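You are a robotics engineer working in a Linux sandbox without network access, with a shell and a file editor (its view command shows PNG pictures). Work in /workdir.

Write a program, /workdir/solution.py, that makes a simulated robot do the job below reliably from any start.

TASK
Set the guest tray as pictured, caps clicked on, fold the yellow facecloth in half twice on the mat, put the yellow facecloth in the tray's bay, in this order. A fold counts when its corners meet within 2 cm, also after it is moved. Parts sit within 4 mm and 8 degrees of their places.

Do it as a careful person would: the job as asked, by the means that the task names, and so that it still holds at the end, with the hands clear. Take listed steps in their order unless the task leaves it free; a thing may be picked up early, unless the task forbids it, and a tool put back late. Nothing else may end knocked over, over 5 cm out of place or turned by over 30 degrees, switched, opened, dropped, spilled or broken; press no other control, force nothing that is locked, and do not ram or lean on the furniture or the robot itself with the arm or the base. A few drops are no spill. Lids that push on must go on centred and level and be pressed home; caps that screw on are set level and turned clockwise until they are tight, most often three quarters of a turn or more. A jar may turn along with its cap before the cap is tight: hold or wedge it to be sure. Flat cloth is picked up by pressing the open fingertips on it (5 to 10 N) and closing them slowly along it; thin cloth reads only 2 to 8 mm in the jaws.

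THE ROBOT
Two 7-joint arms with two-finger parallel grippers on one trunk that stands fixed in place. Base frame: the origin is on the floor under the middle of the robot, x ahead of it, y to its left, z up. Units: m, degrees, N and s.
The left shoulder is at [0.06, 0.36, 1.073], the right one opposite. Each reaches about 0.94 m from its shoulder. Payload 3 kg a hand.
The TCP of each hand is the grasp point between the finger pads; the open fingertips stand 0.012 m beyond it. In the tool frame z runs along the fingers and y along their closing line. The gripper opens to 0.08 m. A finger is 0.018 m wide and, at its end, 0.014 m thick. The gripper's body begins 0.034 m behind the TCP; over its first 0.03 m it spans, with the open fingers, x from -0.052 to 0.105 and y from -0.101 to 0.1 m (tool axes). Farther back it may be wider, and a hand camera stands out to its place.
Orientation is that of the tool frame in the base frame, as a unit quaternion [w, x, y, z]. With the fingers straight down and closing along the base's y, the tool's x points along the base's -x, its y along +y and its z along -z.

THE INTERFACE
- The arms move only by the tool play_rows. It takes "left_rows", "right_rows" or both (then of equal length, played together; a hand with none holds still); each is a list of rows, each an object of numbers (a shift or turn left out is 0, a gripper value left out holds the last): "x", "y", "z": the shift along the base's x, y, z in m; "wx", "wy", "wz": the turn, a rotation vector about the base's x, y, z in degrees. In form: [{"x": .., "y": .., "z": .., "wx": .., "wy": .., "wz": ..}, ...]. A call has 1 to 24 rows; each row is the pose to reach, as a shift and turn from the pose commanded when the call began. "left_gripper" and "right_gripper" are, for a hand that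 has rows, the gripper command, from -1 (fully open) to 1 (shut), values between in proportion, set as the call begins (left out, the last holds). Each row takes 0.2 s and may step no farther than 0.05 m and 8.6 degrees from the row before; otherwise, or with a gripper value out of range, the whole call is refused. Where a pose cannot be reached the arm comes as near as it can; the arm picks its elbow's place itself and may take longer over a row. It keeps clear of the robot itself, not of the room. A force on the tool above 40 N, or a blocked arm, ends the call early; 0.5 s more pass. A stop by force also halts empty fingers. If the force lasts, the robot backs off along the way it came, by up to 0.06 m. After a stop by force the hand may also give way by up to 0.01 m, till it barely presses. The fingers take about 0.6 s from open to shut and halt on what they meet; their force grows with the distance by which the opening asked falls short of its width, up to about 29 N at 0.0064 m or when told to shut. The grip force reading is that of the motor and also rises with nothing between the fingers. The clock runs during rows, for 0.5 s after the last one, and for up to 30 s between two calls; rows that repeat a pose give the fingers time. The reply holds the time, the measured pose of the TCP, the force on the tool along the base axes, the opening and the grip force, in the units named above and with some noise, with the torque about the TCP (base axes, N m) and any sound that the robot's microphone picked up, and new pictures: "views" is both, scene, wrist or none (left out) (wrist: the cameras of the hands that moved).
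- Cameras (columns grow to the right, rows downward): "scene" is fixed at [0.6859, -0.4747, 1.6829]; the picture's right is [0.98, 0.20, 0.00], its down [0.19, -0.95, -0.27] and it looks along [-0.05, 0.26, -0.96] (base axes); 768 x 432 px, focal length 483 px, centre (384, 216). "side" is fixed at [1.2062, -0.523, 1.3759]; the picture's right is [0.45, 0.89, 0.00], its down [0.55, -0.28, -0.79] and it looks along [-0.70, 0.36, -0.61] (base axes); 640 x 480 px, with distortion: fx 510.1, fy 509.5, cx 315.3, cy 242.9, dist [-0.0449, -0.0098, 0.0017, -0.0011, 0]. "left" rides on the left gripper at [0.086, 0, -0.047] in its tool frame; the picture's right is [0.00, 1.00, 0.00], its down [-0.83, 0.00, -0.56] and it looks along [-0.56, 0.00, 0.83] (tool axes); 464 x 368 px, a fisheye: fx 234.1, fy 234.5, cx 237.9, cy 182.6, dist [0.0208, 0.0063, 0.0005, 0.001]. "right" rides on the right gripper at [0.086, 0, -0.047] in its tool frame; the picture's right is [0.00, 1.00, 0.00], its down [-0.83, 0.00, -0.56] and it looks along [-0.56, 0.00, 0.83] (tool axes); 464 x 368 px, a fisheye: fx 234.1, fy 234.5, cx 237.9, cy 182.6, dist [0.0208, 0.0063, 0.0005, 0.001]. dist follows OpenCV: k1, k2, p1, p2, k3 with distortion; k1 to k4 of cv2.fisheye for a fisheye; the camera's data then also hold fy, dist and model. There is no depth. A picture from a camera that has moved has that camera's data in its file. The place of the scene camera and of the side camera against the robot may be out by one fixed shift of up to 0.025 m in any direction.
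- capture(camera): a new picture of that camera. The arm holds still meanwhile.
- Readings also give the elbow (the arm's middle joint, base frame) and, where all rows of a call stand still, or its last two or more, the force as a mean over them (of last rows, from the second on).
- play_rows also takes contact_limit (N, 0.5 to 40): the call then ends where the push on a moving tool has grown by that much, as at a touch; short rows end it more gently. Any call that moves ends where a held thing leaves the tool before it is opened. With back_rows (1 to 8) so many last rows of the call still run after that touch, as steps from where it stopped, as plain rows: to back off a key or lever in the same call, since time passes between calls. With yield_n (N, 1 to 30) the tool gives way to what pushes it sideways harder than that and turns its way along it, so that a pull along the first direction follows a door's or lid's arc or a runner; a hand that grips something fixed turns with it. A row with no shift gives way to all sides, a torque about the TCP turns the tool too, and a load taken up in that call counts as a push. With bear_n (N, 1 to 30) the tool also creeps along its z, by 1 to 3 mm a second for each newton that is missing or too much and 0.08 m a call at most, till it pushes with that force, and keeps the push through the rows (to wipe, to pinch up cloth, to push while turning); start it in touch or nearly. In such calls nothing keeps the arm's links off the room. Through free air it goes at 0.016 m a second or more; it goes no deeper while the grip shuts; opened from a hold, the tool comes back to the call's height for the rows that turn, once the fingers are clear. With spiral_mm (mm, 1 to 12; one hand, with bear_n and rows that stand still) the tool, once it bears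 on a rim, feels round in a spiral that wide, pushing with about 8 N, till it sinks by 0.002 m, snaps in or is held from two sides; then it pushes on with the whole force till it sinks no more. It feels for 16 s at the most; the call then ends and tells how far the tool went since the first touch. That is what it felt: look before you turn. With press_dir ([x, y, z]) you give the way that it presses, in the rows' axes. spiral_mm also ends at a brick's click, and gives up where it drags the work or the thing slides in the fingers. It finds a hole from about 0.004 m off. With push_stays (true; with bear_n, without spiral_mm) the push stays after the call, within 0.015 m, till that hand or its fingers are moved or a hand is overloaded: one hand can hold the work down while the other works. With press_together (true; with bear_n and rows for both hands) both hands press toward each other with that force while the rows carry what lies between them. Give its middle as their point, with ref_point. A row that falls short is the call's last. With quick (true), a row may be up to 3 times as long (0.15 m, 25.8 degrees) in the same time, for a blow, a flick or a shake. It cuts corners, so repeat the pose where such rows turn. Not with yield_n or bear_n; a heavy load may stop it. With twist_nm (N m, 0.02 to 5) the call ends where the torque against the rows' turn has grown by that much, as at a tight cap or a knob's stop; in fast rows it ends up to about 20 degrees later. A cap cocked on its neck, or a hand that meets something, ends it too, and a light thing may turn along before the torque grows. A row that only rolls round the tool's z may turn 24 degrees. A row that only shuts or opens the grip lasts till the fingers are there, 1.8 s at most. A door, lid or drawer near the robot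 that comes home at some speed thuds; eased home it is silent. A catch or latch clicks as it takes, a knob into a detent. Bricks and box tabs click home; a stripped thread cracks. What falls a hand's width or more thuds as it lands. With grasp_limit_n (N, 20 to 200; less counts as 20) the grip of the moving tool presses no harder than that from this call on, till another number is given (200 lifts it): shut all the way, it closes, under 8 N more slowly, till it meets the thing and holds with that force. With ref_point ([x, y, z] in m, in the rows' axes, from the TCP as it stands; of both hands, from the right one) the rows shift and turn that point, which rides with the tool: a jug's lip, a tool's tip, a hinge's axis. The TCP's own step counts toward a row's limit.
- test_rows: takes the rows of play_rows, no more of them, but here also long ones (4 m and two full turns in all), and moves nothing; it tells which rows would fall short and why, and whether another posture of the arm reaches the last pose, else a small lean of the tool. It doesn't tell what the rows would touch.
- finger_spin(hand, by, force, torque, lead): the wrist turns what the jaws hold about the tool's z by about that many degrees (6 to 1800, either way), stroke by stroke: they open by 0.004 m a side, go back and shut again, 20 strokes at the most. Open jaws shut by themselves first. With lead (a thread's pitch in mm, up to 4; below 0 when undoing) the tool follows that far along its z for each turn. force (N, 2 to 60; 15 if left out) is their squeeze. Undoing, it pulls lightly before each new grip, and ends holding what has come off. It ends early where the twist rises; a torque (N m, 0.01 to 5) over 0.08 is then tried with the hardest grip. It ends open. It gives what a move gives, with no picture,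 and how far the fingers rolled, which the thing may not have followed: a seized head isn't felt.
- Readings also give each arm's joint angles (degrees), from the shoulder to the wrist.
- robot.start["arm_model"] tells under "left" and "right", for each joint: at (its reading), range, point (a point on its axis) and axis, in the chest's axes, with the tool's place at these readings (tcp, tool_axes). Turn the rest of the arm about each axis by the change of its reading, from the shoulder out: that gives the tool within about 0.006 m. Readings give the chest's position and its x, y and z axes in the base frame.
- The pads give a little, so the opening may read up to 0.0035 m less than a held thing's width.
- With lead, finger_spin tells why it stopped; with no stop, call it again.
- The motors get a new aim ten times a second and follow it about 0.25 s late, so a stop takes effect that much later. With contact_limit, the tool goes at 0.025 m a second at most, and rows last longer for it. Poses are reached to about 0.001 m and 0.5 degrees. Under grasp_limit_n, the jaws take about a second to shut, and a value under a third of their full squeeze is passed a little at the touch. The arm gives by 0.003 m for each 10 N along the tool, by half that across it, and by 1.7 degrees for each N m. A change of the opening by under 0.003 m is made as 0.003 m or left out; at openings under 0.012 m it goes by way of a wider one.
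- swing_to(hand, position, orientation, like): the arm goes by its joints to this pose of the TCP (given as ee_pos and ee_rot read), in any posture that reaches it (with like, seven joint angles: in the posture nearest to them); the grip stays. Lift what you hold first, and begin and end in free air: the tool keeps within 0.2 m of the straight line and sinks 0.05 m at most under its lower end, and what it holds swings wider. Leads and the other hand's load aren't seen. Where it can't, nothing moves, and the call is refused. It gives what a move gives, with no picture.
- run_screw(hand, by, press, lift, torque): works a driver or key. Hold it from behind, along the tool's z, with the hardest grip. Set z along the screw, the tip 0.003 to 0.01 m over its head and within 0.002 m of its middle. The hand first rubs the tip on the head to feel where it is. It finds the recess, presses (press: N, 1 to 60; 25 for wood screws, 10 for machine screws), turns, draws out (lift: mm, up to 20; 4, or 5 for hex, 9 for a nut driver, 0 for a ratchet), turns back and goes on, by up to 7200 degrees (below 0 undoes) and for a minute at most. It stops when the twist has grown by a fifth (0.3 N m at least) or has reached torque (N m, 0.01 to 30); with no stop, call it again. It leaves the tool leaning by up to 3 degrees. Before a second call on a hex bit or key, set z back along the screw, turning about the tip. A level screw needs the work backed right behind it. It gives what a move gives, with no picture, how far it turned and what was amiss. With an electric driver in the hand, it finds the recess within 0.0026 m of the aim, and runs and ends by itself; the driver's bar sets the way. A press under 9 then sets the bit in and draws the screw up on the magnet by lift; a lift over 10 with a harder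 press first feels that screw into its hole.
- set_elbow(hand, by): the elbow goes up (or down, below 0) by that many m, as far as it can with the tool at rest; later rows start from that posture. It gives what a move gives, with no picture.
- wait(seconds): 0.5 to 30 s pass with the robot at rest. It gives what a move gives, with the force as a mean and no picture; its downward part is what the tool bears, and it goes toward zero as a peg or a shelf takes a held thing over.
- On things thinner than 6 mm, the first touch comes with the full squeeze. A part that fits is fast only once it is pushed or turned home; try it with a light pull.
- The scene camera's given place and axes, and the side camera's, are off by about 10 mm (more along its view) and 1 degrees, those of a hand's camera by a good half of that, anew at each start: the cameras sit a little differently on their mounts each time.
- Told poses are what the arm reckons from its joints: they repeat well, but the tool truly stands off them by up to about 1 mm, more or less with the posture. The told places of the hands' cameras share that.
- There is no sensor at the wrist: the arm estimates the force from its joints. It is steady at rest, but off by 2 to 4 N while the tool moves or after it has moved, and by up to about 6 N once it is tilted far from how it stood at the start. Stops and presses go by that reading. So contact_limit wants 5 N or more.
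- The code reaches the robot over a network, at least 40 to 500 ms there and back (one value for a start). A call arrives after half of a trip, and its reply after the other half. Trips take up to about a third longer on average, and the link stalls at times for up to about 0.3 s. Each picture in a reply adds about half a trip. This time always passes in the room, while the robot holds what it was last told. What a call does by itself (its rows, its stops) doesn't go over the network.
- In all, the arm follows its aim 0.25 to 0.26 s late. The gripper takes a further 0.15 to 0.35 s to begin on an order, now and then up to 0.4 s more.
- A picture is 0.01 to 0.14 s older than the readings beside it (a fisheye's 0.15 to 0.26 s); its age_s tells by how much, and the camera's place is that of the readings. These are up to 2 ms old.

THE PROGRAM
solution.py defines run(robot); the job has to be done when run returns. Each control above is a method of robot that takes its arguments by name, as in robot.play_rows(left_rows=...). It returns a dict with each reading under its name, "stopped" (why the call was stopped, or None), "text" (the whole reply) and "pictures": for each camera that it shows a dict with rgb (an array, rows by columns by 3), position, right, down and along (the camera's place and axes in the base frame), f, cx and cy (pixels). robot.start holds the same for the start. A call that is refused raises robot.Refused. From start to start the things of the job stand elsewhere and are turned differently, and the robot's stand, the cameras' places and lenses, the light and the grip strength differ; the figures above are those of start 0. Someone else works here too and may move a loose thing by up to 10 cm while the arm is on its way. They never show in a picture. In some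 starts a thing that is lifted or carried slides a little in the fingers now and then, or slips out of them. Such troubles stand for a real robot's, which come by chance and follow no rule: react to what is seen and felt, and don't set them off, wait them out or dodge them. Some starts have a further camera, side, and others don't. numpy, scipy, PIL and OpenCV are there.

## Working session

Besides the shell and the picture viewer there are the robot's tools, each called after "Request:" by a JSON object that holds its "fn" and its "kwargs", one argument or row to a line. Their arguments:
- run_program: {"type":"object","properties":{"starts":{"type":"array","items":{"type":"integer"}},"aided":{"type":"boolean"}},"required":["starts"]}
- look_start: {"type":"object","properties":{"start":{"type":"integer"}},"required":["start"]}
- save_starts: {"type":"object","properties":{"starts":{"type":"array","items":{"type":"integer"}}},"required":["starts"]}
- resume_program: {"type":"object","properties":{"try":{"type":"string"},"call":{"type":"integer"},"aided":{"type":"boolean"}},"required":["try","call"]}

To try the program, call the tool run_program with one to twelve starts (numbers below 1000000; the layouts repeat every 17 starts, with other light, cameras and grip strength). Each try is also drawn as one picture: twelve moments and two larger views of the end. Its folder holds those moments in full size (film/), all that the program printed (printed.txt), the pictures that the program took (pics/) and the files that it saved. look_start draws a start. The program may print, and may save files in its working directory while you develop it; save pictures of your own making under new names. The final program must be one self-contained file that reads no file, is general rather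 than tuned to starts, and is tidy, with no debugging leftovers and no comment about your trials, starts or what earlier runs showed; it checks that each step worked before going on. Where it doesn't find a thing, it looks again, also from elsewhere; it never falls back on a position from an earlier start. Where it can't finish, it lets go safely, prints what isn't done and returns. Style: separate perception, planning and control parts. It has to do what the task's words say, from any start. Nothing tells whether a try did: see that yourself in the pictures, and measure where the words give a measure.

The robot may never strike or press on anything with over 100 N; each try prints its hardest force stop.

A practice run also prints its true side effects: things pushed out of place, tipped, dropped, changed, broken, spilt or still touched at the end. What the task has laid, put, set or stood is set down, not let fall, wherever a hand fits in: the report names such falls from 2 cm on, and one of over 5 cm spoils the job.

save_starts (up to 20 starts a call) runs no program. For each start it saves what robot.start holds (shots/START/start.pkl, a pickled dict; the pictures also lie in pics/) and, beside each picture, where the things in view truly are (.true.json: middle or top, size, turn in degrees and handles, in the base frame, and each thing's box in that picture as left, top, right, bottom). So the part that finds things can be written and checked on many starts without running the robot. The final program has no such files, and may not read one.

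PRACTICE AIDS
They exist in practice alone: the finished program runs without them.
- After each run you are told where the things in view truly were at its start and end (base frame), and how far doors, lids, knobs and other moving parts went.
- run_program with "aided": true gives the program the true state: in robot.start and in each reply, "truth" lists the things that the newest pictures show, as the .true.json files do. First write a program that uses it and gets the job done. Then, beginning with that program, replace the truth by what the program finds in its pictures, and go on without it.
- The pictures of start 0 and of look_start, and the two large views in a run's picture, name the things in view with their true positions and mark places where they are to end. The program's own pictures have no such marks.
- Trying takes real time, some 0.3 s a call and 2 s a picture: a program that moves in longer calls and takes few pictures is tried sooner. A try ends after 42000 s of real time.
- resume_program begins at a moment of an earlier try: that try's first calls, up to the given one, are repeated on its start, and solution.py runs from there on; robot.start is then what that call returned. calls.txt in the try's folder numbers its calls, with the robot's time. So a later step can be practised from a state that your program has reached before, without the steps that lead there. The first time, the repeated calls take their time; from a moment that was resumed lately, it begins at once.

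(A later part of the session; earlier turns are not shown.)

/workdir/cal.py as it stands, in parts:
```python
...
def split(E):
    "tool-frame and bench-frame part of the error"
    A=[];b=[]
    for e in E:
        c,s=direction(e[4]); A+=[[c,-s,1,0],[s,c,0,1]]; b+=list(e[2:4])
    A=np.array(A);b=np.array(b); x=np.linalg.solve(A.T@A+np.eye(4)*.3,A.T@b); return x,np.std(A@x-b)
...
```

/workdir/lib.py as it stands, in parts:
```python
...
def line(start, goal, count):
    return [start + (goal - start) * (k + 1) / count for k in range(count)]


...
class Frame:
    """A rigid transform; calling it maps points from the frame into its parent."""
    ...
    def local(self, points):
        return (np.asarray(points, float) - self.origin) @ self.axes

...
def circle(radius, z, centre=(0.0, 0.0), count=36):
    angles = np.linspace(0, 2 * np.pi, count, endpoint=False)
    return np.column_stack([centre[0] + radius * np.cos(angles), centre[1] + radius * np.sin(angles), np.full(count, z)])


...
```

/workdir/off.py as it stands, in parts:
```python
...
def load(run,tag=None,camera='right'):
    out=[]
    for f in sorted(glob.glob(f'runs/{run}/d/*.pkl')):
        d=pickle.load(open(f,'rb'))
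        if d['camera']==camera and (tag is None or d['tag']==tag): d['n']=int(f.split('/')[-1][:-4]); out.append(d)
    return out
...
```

```bash
cd /workdir; grep -B7 -A3 -m1 "was blocked" runs/044_start86/log.txt | grep -v " miss " | sed -E "s/'orientation.*\]\}//" | cut -c1-400; n=$(grep -n -m1 "was blocked" runs/044_start86/log.txt | cut -d: -f1); sed -n "$((n-40)),$((n-8))p" runs/044_start86/log.txt | grep -v " miss " | sed -E "s/'orientation.*\]\}//" | cut -c1-200 | tail -14; grep "leant" runs/044_start86/log.txt | grep -o "the [a-z]* [a-z]* leant[^|]*"; grep -B3 -m1 "was blocked" runs/044_start85/log.txt | cut -c1-330
```

```text
 #728 n=5 t=1499.9  l [0.2786, -0.0509, 0.8247] F[-1.7, 2.2, 1.0] w44.2 g0 r [0.3301, -0.2384, 0.8243] F[-1.0, 0.4, 0.5] w44.0 g0  stops so far: 3, the hardest at 73 N
 #729 n=3 t=1501.3  l [0.2778, -0.0513, 0.7851] F[-2.0, 0.5, 2.2] w44.2 g0 r [0.3293, -0.2382, 0.7845] F[0.2, 0.2, 1.4] w44.0 g0  stops so far: 3, the hardest at 73 N
 #730 n=12 t=1504.0 {'bear_n': 8} l [0.2824, -0.0455, 0.7705] F[-0.3, 0.6, 1.7] w44.2 g0 r [0.3273, -0.2416, 0.7719] F[0.0, -0.5, 1.5] w44.0 g0 STOP stopped in row 11 (right hand): the arm was blocked; the commanded pose is now the measured one the right forearm leant on something, up to 40 N | hardest press of base, trunk or arm so far: 40 N | stops so far: 4, the hardest at 73 N | stopped in row
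 #731 n=8 t=1507.2 {'left_gripper': 1.0, 'right_gripper': 1.0, 'bear_n': 8, 'grasp_limit_n': 29} l [0.2893, -0.0393, 0.7627] F[-1.5, 2.8, 2.7] w3.4 g22 r [0.3233, -0.244, 0.7612] F[-1.0, -0.6, 3.1] w0.0 g17 STOP stopped in row 6 (right hand): the arm was blocked (forearm on the other arm); the commanded pose is now the measured one the right forearm leant on something, up to 40 N | hardest press o
 #720 n=5 t=1484.5  l [0.2972, -0.0315, 1.0196] F[-1.3, 0.5, -0.1] w30.2 g0 r [0.2947, -0.2464, 1.0191] F[0.0, 0.5, 0.1] w29.7 g0  stops so far: 3, the hardest at 73 N
 #721 n=15 t=1488.2  l [0.3206, 0.4005, 1.1303] F[-1.0, 0.4, 1.9] w30.2 g0  stops so far: 3, the hardest at 73 N
> straighten left [-23.0, -57.0, 10.4, 155.0, 8.8, 81.9, -10.2]
 #722 swing_to t=1489.4 {'hand': 'left', 'position': [0.3206, 0.40049999999999997, 1.1302999999999999],  l [0.3209, 0.4, 1.1302] F[-1.1, 0.7, 1.2] w30.2 g0  stops so far: 3, the hardest at 73 N
> straightened left [-8.8, -55.9, 0.0, 155.2, 0.2, 81.0, -0.4]
> look 4
 #723 n=9 t=1491.8 {'right_gripper': -1.0} r [0.4299, -0.0778, 1.0157] F[-1.1, 0.0, 0.7] w80.1 g0  stops so far: 3, the hardest at 73 N
 #724 capture right look 4
> CLOTH sight area 0.70 true [[140, -98, 6], [26, -47, 6], [-160, 74, 26], [-104, -141, 8]] open 0.67
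 #725 test every row is in reach
> grip ('left', [-0.137, 0.063, 0.018, -75.64, 0.0, 0.0]) ('right', [-0.085, -0.123, 0.018, 104.36, 0.0, 0.0])
> rank 1
 #726 n=8 t=1494.8 {'right_gripper': -0.1} r [0.3298, -0.2385, 1.0192] F[-0.1, 1.0, 1.0] w44.0 g0  stops so far: 3, the hardest at 73 N
 #727 n=12 t=1497.9 {'left_gripper': -0.1} l [0.278, -0.051, 1.02] F[-0.8, 0.3, -0.2] w44.2 g0  stops so far: 3, the hardest at 73 N
the right forearm leant on something, up to 40 N 
the right forearm leant on something, up to 40 N 
the right forearm leant on something, up to 22 N 
the right forearm leant on something, up to 40 N 
the right forearm leant on something, up to 25 N 
the right forearm leant on something, up to 4 N 
    miss r [ 0.9 -0.5  1.8] [-0.2  0.1  0. ]
 #233 n=11 t=512.0  r [0.6363, -0.1458, 0.7836] F[-0.3, 2.6, -0.3] w20.3 g43  stops so far: 1, the hardest at 40 N
    miss r [ 0.  -0.6 -0.4] [0.1 0.2 0.1]
 #234 n=10 t=514.1  r [0.6864, -0.1432, 0.8127] F[-2.6, 3.3, -3.4] w20.3 g42 STOP stopped in row 8 (right hand): the arm was blocked (forearm on something outside); the commanded pose is now the measured one the right forearm leant on something, up to 53 N | hardest press of base, trunk or arm so far: 48 N | stops so far: 2, the
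```

```bash
cd /workdir; cat > a40.py <<'E'
import glob,re,numpy as np,pickle,lib as S
D=[]
for n in (41,42,43,44,45):
    for r in sorted(glob.glob(f'runs/{n:03d}_start*')):
        fs=sorted(glob.glob(r+'/d/*.pkl'))
        if not fs: continue
        b=S.Frame(*pickle.load(open(fs[len(fs)//2],'rb'))['bench']); sh=b.local([.06,-.36,1.073]); sl=b.local([.06,.36,1.073]); cur=None
        for l in open(r+'/log.txt'):
            if l.startswith(('> look','> P ')): cur=None
            if l.startswith('> grip') and 'left' in l:
                P=[np.array(m[1].split(','),float) for m in re.findall(r"'(.)\w+', \[(.*?)\]",l)]
                cur=[n,*P[0][:2],*P[1][:2],*sh[:2],*sl[:2],0,0,0]; D.append(cur)
            if cur and l.startswith(' #') and ' test ' not in l:
                cur[-3]|='meet the other' in l; cur[-2]|='leant' in l; cur[-1]|="swing_to" in l and "'left'" in l and "'position': [0.6" in l
D=np.array(D,float); np.save('/tmp/two.npy',D); np.set_printoptions(suppress=True,precision=0,linewidth=200)
L,R,SR=D[:,1:3],D[:,3:5],D[:,5:7]; u=(R-SR)/np.linalg.norm(R-SR,axis=1)[:,None]; v=u@[[0,1],[-1,0]]
a,c=((L-R)*u).sum(1),((L-R)*v).sum(1)
import cv2
im=np.full((500,1000,3),255,np.uint8)
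for x in range(-300,301,50): cv2.line(im,(600+2*x,0),(600+2*x,500),(220,220,220)); cv2.putText(im,str(x),(600+2*x,495),0,.4,0)
for y in range(0,301,50): cv2.line(im,(0,500-int(1.6*y)),(1000,500-int(1.6*y)),(220,220,220)); cv2.putText(im,str(y),(0,500-int(1.6*y)),0,.4,0)
for k in np.argsort(D[:,-3:].sum(1)):
    p=(int(600+2000*a[k]),int(500-1600*c[k])); M,Ln,U=D[k,-3:]
    cv2.circle(im,p,2,(0,0,0) if D[k,0]>41 else (150,150,150),-1)
    if M: cv2.circle(im,p,5,(255,0,0),1)
    if U: cv2.circle(im,p,7,(0,160,0),1)
    if Ln: cv2.circle(im,p,9,(0,0,255),2)
cv2.imwrite('v/a.png',im); print(len(D),np.bincount(D[:,0].astype(int))[41:])
E
./py a40.py
```

```text
928 [264 180 164 199 121]
```

View /workdir/v/a.png

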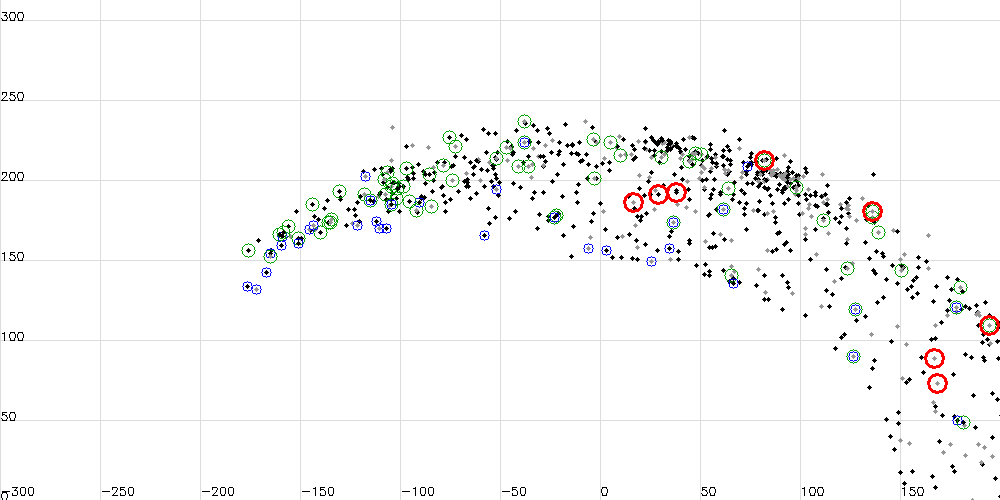

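```bash
cd /workdir && ls && wc -l src/* && cat src/g_worker.py
```

```text
__pycache__
a10.py
a11.py
a12.py
a13.py
a14.py
a15.py
a16.py
a17.py
a18.py
a19.py
a20.py
a21.py
a22.py
a23.py
a24.py
a25.py
a26.py
a27.py
a28.py
a29.py
a30.py
a31.py
a32.py
a33.py
a34.py
a35.py
a36.py
a37.py
a38.py
a39.py
a40.py
an1.py
an2.py
an3.py
an4.py
an5.py
an6.py
an7.py
an8.py
an9.py
ba.py
build.py
cal.py
cam.py
ce.py
clo.py
cs.py
dev.py
e1.py
e2.py
e3.py
e4.py
ed.py
elb.py
exp
f2.py
f3.py
fm.py
lg.py
lg.sh
lib.py
looks.py
lp.py
mont.py
ob.py
off.py
oldlib.py
pairs.py
pic.py
pics
pp.py
py
res.sh
rg.py
runs
sh.py
shots
smoke.py
smoke2.py
smoke3.py
smoke4.py
smoke5.py
smoke6.py
smoke7.py
snaps.py
solution.py
src
st.py
start0
tr.py
ts.py
tum.py
unused.py
v
xlib.py
   151 src/a_base.py
   109 src/a_kit.py
   185 src/b_view.py
   441 src/c_find.py
   179 src/d_cloth.py
   397 src/e_plan.py
   269 src/e_plan2.py
   165 src/f_rig.py
   196 src/g_worker.py
   258 src/h_tray.py
   241 src/i_cloth.py
    32 src/j_run.py
  2623 total


# ======================================================================================
# Control: getting about the bench
# ======================================================================================

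HAND = "right"
LEFT_REST = np.array([0.32, 0.4, 1.13])
SURVEYS = ((170, -0.1), (10, -0.06), (110, 0.02))


def find_mat(rig):
    """Set the rig's bench frame roughly, from the cameras that overlook the table."""
    cameras = ["scene"]
    for retreat in (0.0, 0.1, 0.1):
        if retreat:
            rig.move_both({side: [rig.pose(side) + [-retreat / 2, outward * retreat, retreat, 0, 0, 0]]
                           for side, outward in (("left", 1), ("right", -1))})
            cameras = list(rig.robot.start["pictures"])
        if bench := find_bench([rig.look(camera) for camera in cameras]):
            rig.bench = bench
            return
    raise Trouble("the mat and the tray were not found")


def left_rest(rig):
    rest = rig.bench.local(LEFT_REST)
    return pose(rest, rest[2], heading(rest - rig.shoulder("left")))


def rest_left_arm(rig):
    now = rig.pose("left")
    rig.move("left", at_height(now, max(now[2], OVER_BOARD)), left_rest(rig))
    if rig.is_twisted("left"):
        rig.untwist("left")
        rig.move("left", left_rest(rig))
    rig.straighten("left")


def calibrate_hand_camera(rig):
    """Look at the mat from all sides, to learn its exact place and how the camera sits on the hand."""
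    rig.move(HAND, at_height(rig.pose(HAND), max(rig.pose(HAND)[2], 0.24)))
    views = []
    for _ in range(3):
        arm, corner = Arm(rig.shoulder(HAND)), MAT_HALF * [1, -1]
        for hand_pose in [arm.looking_at((0, 0), 0.27, -60, -30),
                          *(pose(corner, 0.125, arm.outward(corner) + turn) for turn in (-40, 50, 140)),
                          arm.looking_at((0.06, 0), 0.25, 170, -25), arm.looking_at((0, 0), 0.28, 50, -25)]:
            height = max(hand_pose[2], rig.pose(HAND)[2])
            rig.move(HAND, at_height(rig.pose(HAND), height), at_height(hand_pose, height), hand_pose, opening=FULL_OPENING, hold=1)
            views.append(rig.look(HAND))
        rig.greys[HAND] = np.median([view.grey for view in views], axis=0)
        for view in views:
            view.grey = rig.greys[HAND]
        rig.bench, rig.mounts[HAND], share = calibrate(views, rig.bench, (45, 30, 20, 12, 6, 3, 2, 2), rig.mounts.get(HAND))
        NOTE("calibrated", share)
        if share > 0.45:
            return
    raise Trouble("the mat's edge was not seen clearly enough to measure by")


class Worker:
    """The right arm at the bench: it travels over what stands there, and looks.

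    Its load is the part that it holds, with that part's frame in the tool.
    """

    def __init__(self, rig):
        self.rig, self.scene = rig, Scene()
        self.arm = Arm(rig.shoulder(HAND))
        self.planner = Planner(self.scene, self.arm)
        self.load = None

    @property
    def pose(self):
        return self.rig.pose(HAND)

    def go(self, goal, opening=None):
        """Travel to a pose in free air, by way of a higher one if the way is blocked. Returns why it stopped, or None."""
        wound = self.arm.wound(goal)
        goal = goal if wound is None else wound
        stopped = None
        for _ in range(2):
            if self.load is None and (stopped or self.rig.is_twisted(HAND)):
                self.rig.untwist(HAND)
            elif stopped:
                self.rise(0.05)
            route = self.planner.route(self.pose, goal, max(opening or 0, self.rig.width(HAND)), self.load)
            stopped = self.rig.move(HAND, *route, opening=None if self.load else opening, step=0.028 if self.load else 0.04, hold=1)
            if not stopped or "left the tool" in stopped:
                break
        return stopped

    def rise(self, by):
        return self.rig.move(HAND, self.arm.within_reach(raised(self.pose, by)), step=0.025, hold=1)

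    def lower(self, target, limit=8):
        """Go straight down to a pose, or until something is touched. Returns the height left."""
        target = np.array([*target[:3], wrap(target[3], self.pose[3]), *target[4:]])
        if length((target - self.pose)[:2]) > 0.002 or np.abs(target - self.pose)[3:].max() > 1.5:
            self.rig.move(HAND, at_height(target, self.pose[2]), step=0.02)
        self.rig.move(HAND, target, step=0.02, contact_limit=limit)
        return self.pose[2] - target[2]

    def look(self):
        return self.rig.look(HAND)

    def look_down(self, xy, height, turn=170, pitch=-34):
        """A picture of a spot, with the hand turned by that much from the way the arm reaches."""
        hand_pose = self.arm.looking_at(xy, height, turn, pitch)
        if self.scene.tray is None:
            self.rig.move(HAND, hand_pose, hold=1)
        else:
            self.go(hand_pose, FULL_OPENING)
        return self.look()

    def look_overhead(self, xy, height, yaw):
        self.go(self.arm.within_reach(overhead(xy, height, yaw)), FULL_OPENING)
        return self.look()

    def survey(self, turn, y):
        """Look over the whole bench for the tray and the upright parts. Returns the pictures."""
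        views = [self.look_down((x, y), 0.27, turn, -34 if turn > 90 else -15) for x in (0.08, 0.2, 0.33, 0.46)]
        expected = self.scene.tray.xy if self.scene.tray else TRAY_BESIDE_MAT
        if any(self.scene.see_tray(view) for view in sorted(views, key=lambda view: abs(view.frame.xy[0] - expected[0] - 0.085))):
            self.scene.survey(views)
            views.append(self.find_tray())
        return views

    def find_all(self):
        """Survey the bench until the tray and all the parts are seen, from other sides if need be."""
        for turn, y in SURVEYS:
            self.survey(turn, y)
            if len(self.scene.loose) == len(KIT):
                break
        if self.scene.tray is None:
            raise Trouble("the tray was not found")

    def find(self, part, near=None):
        """Look for a part that may lie anyhow: first round a spot, then all over the bench. Tells whether it was found."""
        self.scene.forget(part)
        if near is not None:
            self.scene.see_changes(view := self.look_down(near, 0.3))
            if self.pick_out(part, [view]):
                return True
        return any(self.pick_out(part, self.survey(turn, y)) for turn, y in SURVEYS)

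    def pick_out(self, part, views):
        """Look from three sides at the spots where these pictures hint at a part. Tells whether it was found."""
        NOTE("seek", part.name)
        for xy in self.scene.suspects(views, part)[:2]:
            close = [self.look_down(xy, 0.2, turn, pitch) for turn, pitch in ((175, -8), (55, -4), (-65, -4))]
            if self.scene.see_tumbled(close, part, xy):
                CHECK("tumbled", part, self.scene.loose[part])
                return True
        return False

    def look_at_tray(self, turn, height=0.24):
        """A picture from straight above the tray's holders if the tray is found in it, else None."""
        spot = self.scene.tray(TRAY_HOLDERS)[:2]
        view = self.look_overhead(spot, height, self.arm.outward(spot) + turn)
        return view if self.scene.see_tray(view) else None

    def find_tray(self):
        """Locate the tray from straight above, following it if it has been moved. Returns the picture."""
        for height in (0.24, 0.24, 0.36, 0.24):
            spot = self.scene.tray(TRAY_HOLDERS)[:2]
            is_far = self.arm.stretch(overhead(spot, height, self.arm.outward(spot) + WORKING_TURN)) > FULL_STRETCH
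            view = self.look_at_tray(170 if is_far else WORKING_TURN, height)
            CHECK("tray", None, self.scene.tray)
            if view and length(self.scene.tray(TRAY_HOLDERS)[:2] - spot) < 0.03:
                return view
        raise Trouble("the tray was not found")

    def true_up_camera(self):
        """Look at a cap and at the tray from three sides each, to take the last error out of the camera's mount."""
        caps = [part for part in self.scene.loose if part.shape is CAP]
        on_cap, on_tray = [], []
        for cap in sorted(caps, key=lambda part: (part.colour == "cream", self.scene.loose[part].xy[0]))[:1]:
            for turn in (WORKING_TURN - 110, WORKING_TURN, WORKING_TURN + 110):
                xy = self.scene.loose[cap].xy
                self.go(pose(xy, HOVER + 0.025, self.arm.outward(xy) + turn), FULL_OPENING)
                if self.scene.see_part(view := self.look(), cap):
                    on_cap.append((view.frame, self.scene.loose[cap]([0, 0, CAP.height / 2])))
        for turn in (WORKING_TURN + 110, WORKING_TURN - 90, WORKING_TURN):
            if view := self.look_at_tray(turn):
                on_tray.append((view.frame, self.scene.tray(TRAY_HOLDERS)))
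        NOTE("sightings", *[1000 * (np.array([p for _, p in s]) - s[0][1])[1:, :2].ravel().round(4) for s in (on_cap, on_tray) if s])
        self.rig.mounts[HAND] = true_up(self.rig.mounts[HAND], [on_cap, on_tray])
        self.find_tray()

    def find_cloth(self):
        for xy, height, turn in (((0, -0.03), 0.34, 60), ((0.08, -0.03), 0.4, 0), ((0.25, -0.05), 0.36, 150)):
            if self.scene.see_cloth(self.look_down(xy, height, turn, -28)):
                return
        raise Trouble("the cloth was not found")
```

```bash
cd /workdir && cat src/h_tray.py
```

```text
# ======================================================================================
# The job: setting the tray
# ======================================================================================

TRAY_ON_MAT, TRAY_PLAY = Frame.level(-0.068, 0.078, MAT_TOP, 0), 0.01
ENTRY = {BOTTLE: 0.018, CAP: 0.012, POT: 0.0105, LID: 0.007, DISH: 0.0055, REST: 0.015, SOAP: 0.004}
INSIDE = {BOTTLE: 0.014, CAP: 0.008, POT: 0.007, LID: 0.004, DISH: 0.003, REST: 0.0115, SOAP: 0.012}
HOME_PRESS, PAD_GIVE = 28, 0.0045


class TraySetter:
    """Slides the tray onto the mat, where all its places are in reach, fills it and slides it back."""

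    def __init__(self, worker):
        self.worker, self.rig, self.scene, self.planner = worker, worker.rig, worker.scene, worker.planner

    def set_tray(self):
        """Returns the parts that are not in their places at the end."""
        self.worker.find_all()
        home = self.scene.tray
        for attempt in range(2):
            self.fetch_tray()
            if attempt == 0:
                self.worker.true_up_camera()
            self.fill_tray()
            self.slide_tray(home, 0.006)
            if self.missing() or self.is_undisturbed():
                break
        return self.missing()

    def missing(self):
        return [part for part in KIT if part not in self.scene.placed]

    def is_undisturbed(self):
        """Look at the placed parts once more."""
        view = self.worker.find_tray()
        for part in KIT:
            if part.shape in (DISH, SOAP):
                self.scene.see_placed(view, part, 0.001)
        return not self.missing()

    def fetch_tray(self):
        self.park_cloth()
        for _ in range(4):
            in_lane = [part for part, frame in self.scene.loose.items()
                       if frame.xy[1] + part.shape.radius > LANE_EDGE + 0.01 and not self.scene.over_tray(frame.xy)]
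            moves = [move for part in in_lane for move in self.planner.aside(part, lambda xy: xy[1] > LANE_EDGE - 0.04)]
            if not moves:
                break
            self.make(moves[0])
        self.slide_tray(TRAY_ON_MAT, TRAY_PLAY)

    def fill_tray(self):
        """Keep working at the first part on the sheet for which something can be done."""
        for looks in (1, 2):
            moves_left, looks_left = dict.fromkeys(KIT, 14), dict.fromkeys(KIT, looks)
            while any(self.work_at(part, moves_left, looks_left) for part in self.due()):
                pass

    def due(self):
        """The missing parts that have none missing beneath them."""
        missing = self.missing()
        return [part for k, part in enumerate(missing) if all(other.place[:2] != part.place[:2] for other in missing[:k])]

    def work_at(self, part, moves_left, looks_left):
        """Make the moves that bring a part to its place, or look for it anew if there are none. Tells whether anything was done."""
        before = moves_left[part] + looks_left[part]
        while moves_left[part] and (moves := self.moves_for(part)):
            moves_left[part] -= 1
            self.make(moves[0])
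        if looks_left[part] and moves_left[part] + looks_left[part] == before:
            NOTE("M no move", part.name)
            looks_left[part] -= 1
            self.worker.find(part)
        return moves_left[part] + looks_left[part] < before

    def moves_for(self, part):
        """The moves toward a part's place; a tray that has been shifted is first slid back to where its places are in reach."""
        self.slide_tray(TRAY_ON_MAT, TRAY_PLAY)
        return self.planner.toward_place(part) if part in self.scene.loose else []

    def park_cloth(self):
        """Move the heap of cloth to the front of the mat, and turn over what still reaches into the tray's way."""
        for attempt in range(8):
            self.worker.find_cloth()
            cloth = self.scene.cloth[:, :2]
            in_lane = cloth[cloth[:, 1] > LANE_EDGE]
            NOTE("cloth", len(cloth), len(in_lane), cloth.min(0), cloth.max(0))
            if len(in_lane) < 3:
                return
            if attempt == 0 or len(in_lane) > len(cloth) / 4:
                self.shift_cloth(*self.planner.parking(cloth), 0.06)
            else:
                tip = cloth[np.linalg.norm(cloth - in_lane[np.argmax(in_lane[:, 1])], axis=1) < 0.04].mean(0)
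                goal = np.array([np.clip(cloth[:, 0].mean(), -0.08, 0.02), TABLE_FRONT + 0.07])
                self.shift_cloth(*(Frame.level(*xy, 0, heading(goal - tip) + 90) for xy in (tip, goal)), 0.11)
        raise Trouble("the cloth could not be cleared out of the tray's way")

    def shift_cloth(self, start, goal, arch):
        self.worker.go(pose(start.xy, 0.09, start.yaw), FULL_OPENING)
        self.worker.lower(pose(start.xy, 0.018, start.yaw), 14)
        self.rig.grip([HAND], 0.006)
        if not self.rig.holds_something(HAND):
            self.rig.grip([HAND])
        lifted, end = at_height(self.worker.pose, 0.06), pose(goal.xy, 0.06, self.worker.pose[3] + wrap(goal.yaw - start.yaw))
        self.rig.move(HAND, lifted, at_height((lifted + end) / 2, arch), end, step=0.025)
        self.worker.lower(at_height(end, 0.024))
        self.rig.grip([HAND], 0.07)
        self.worker.rise(0.08)

    def slide_tray(self, goal, tolerance):
        """Draw the tray by its near wall, lifted over the mat's edge, while its far end slides."""
        for _ in range(5):
            error = goal.inverse() @ self.scene.tray
            if length(error.xy) < tolerance and abs(error.yaw) < 300 * tolerance:
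                return
            NOTE("tray error", error.xy, error.yaw)
            start, end = (pose(frame([TRAY_ENDS[0], 0, 0]), frame.origin[2] + 0.0222, frame.yaw + 90) for frame in (self.scene.tray, goal))
            self.worker.go(raised(start, 0.05), 0.03)
            if self.worker.lower(start, 10) < 0.003:
                self.rig.grip([HAND])
                if self.rig.width(HAND) > 0.002:
                    lift = [0, 0, 0.014, 0, 0, 2.4]
                    self.rig.move(HAND, start + lift, step=0.008) or self.rig.move(HAND, end + lift, step=0.02, contact_limit=20)
                    self.rig.move(HAND, pose(self.worker.pose, end[2], self.worker.pose[3]), step=0.006, contact_limit=14)
                    self.scene.expect_tray(self.worker.pose[:2] - TRAY_ENDS[0] * direction(goal.yaw), goal.yaw)
                self.rig.grip([HAND], 0.03)
            self.worker.rise(0.06)
            self.worker.find_tray()
        raise Trouble("the tray could not be slid")

    def make(self, move):
        """Carry out a move as far as it goes; the scene tells how it has ended."""
        NOTE("move", move.part.name, move.final, move.grasp.pose, move.grasp.opening, move.goal.xy)
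        if self.take(move):
            self.insert(move) if move.final else self.set_aside(move)

    def take(self, move):
        """Have a close look at a part and grip it. Tells whether it is held."""
        part, grasp = move.part, move.grasp
        expected = self.scene.frames()[part]
        self.scene.forget(part)
        self.scene.loose[part] = expected
        self.worker.go(raised(grasp.on(expected), HOVER), grasp.opening)
        view = self.worker.look()
        self.scene.see_changes(view)
        if not self.scene.see_part(view, part):
            self.worker.find(part, expected.xy)
            return False
        CHECK("seen", part, self.scene.loose[part])
        change = expected.inverse() @ self.scene.loose[part]
        if length(change.origin) > 0.008 or max(abs(change.yaw), change.tilt) > 6:
            return False
        target = grasp.on(self.scene.loose[part])
        if self.worker.lower(target, 10) < (0.003 if move.final else 0.005):
            self.rig.grip([HAND])
            if self.holds(grasp, 0.0025 if grasp.fitting else PAD_GIVE):
                off = self.rig.frame(HAND).local(target[:3]) * [1, 0, 1]
                self.worker.load = part, Frame(off, np.eye(3)) @ grasp.held()
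                self.scene.forget(part)
                return True
            self.rig.grip([HAND], grasp.opening)
        self.planner.misses[grasp].append(expected.xy)
        self.worker.rise(HOVER)
        self.worker.find(part, expected.xy)
        return False

    def holds(self, grasp, give=PAD_GIVE):
        return max(grasp.width - give, 0.0008) < self.rig.width(HAND) < grasp.width + 0.003

    def hand_for(self, frame):
        """The pose of the hand that puts its load at that frame."""
        return (frame @ self.worker.load[1].inverse()).hand_pose(self.worker.pose[3])

    def carry(self, move, frame, height):
        """Bring the held part so high over a frame. Tells whether it is still held; one that is sliding out is set down there."""
        self.worker.go(raised(self.hand_for(frame), height))
        if self.holds(move.grasp):
            return True
        NOTE("dropped", move.part.name)
        if self.rig.holds_something(HAND):
            self.worker.lower(self.hand_for(frame), 7)
        self.let_go(move)
        self.worker.find(move.part, self.worker.pose[:2])
        return False

    def let_go(self, move):
        """Open a little and rise; a finger that opens wide tends to draw the soap along."""
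        self.rig.grip([HAND], move.grasp.width + (0.003 if move.part.shape is SOAP else 0.007))
        self.worker.load = None
        self.worker.rise(0.045)

    def set_aside(self, move):
        if self.carry(move, move.goal, 0.022):
            self.worker.lower(raised(self.hand_for(move.goal), -0.002), 7)
            self.scene.loose[move.part] = move.goal
            self.let_go(move)
            if move.grasp.end_pitch is not None:
                self.worker.find(move.part, move.goal.xy)

    def insert(self, move):
        """Put a held part into its place and see that it sits there; if it will not go in, put it down to be gripped anew."""
        part, snaps = move.part, self.rig.snaps
        turn = self.scene.place_of(part).inverse() @ move.goal
        for attempt in range(3):
            place = self.scene.place_of(part) @ turn
            if not self.carry(move, place, ENTRY[part.shape] + 0.022):
                return
            CHECK("held", part, self.rig.frame(HAND) @ self.worker.load[1])
            if (attempt or self.scene.tray_stays(self.worker.look())) and self.seat(move, place):
                self.let_go(move)
                return self.click_on(part, snaps) if part.shape is CAP else self.inspect(part)
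            if self.holds(move.grasp) and attempt < 2:
                self.worker.find_tray()
        in_bay = Move(part, move.grasp, self.scene.tray @ Frame.level(0, 0, TRAY_FLOOR, turn.yaw), False)
        self.set_aside(self.planner.resting(part, move.grasp, place) or in_bay)

    def seat(self, move, place):
        """Lower a held part into its holder, feeling for the way in if it meets the rim. Tells whether it went in."""
        shape, target = move.part.shape, self.hand_for(place)
        gap = self.worker.lower(raised(target, -0.002), 7) - 0.002
        NOTE("gap", gap)
        if gap > INSIDE[shape] and self.holds(move.grasp):
            self.rig.stay([HAND], 3, bear_n=9, spiral_mm=4)
            gap = self.worker.pose[2] - target[2]
            NOTE("gap after spiral", gap)
        if gap <= INSIDE[shape] and shape in (CAP, LID):
            self.rig.stay([HAND], 8, bear_n=HOME_PRESS)
            gap = self.worker.pose[2] - target[2]
            NOTE("gap after press", gap)
        return -0.012 < gap <= INSIDE[shape]

    def click_on(self, cap, snaps):
        """A cap is in place once a further click has been heard; if none has, press it with the shut fingertips."""
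        place = self.scene.place_of(cap)
        if self.rig.snaps == snaps:
            top = place([0, 0, CAP.height + FINGERTIP])
            self.rig.grip([HAND])
            self.worker.lower(pose(top, top[2], self.worker.pose[3]), 7)
            self.rig.stay([HAND], 10, bear_n=30)
            NOTE("gap after push", self.worker.pose[2] - top[2])
            self.worker.rise(0.03)
        if self.rig.snaps > snaps:
            self.scene.placed[cap] = self.scene.tray.inverse() @ place
        self.worker.find_tray()

    def inspect(self, part):
        """Look whether a part sits in its place: from above, and if it does not show there, from two sides."""
        NOTE("inspect", part.name)
        self.scene.see_placed(self.worker.find_tray(), part)
        for turn in (WORKING_TURN, WORKING_TURN + 60):
            if part not in self.scene.frames():
                top = self.scene.place_of(part)([0, 0, part.shape.height + HOVER])
                self.worker.go(pose(top, top[2], self.worker.arm.outward(top) + turn), FULL_OPENING)
                self.scene.see_placed(self.worker.look(), part)
        CHECK("placed", part, self.scene.frames().get(part, self.scene.place_of(part)))
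```

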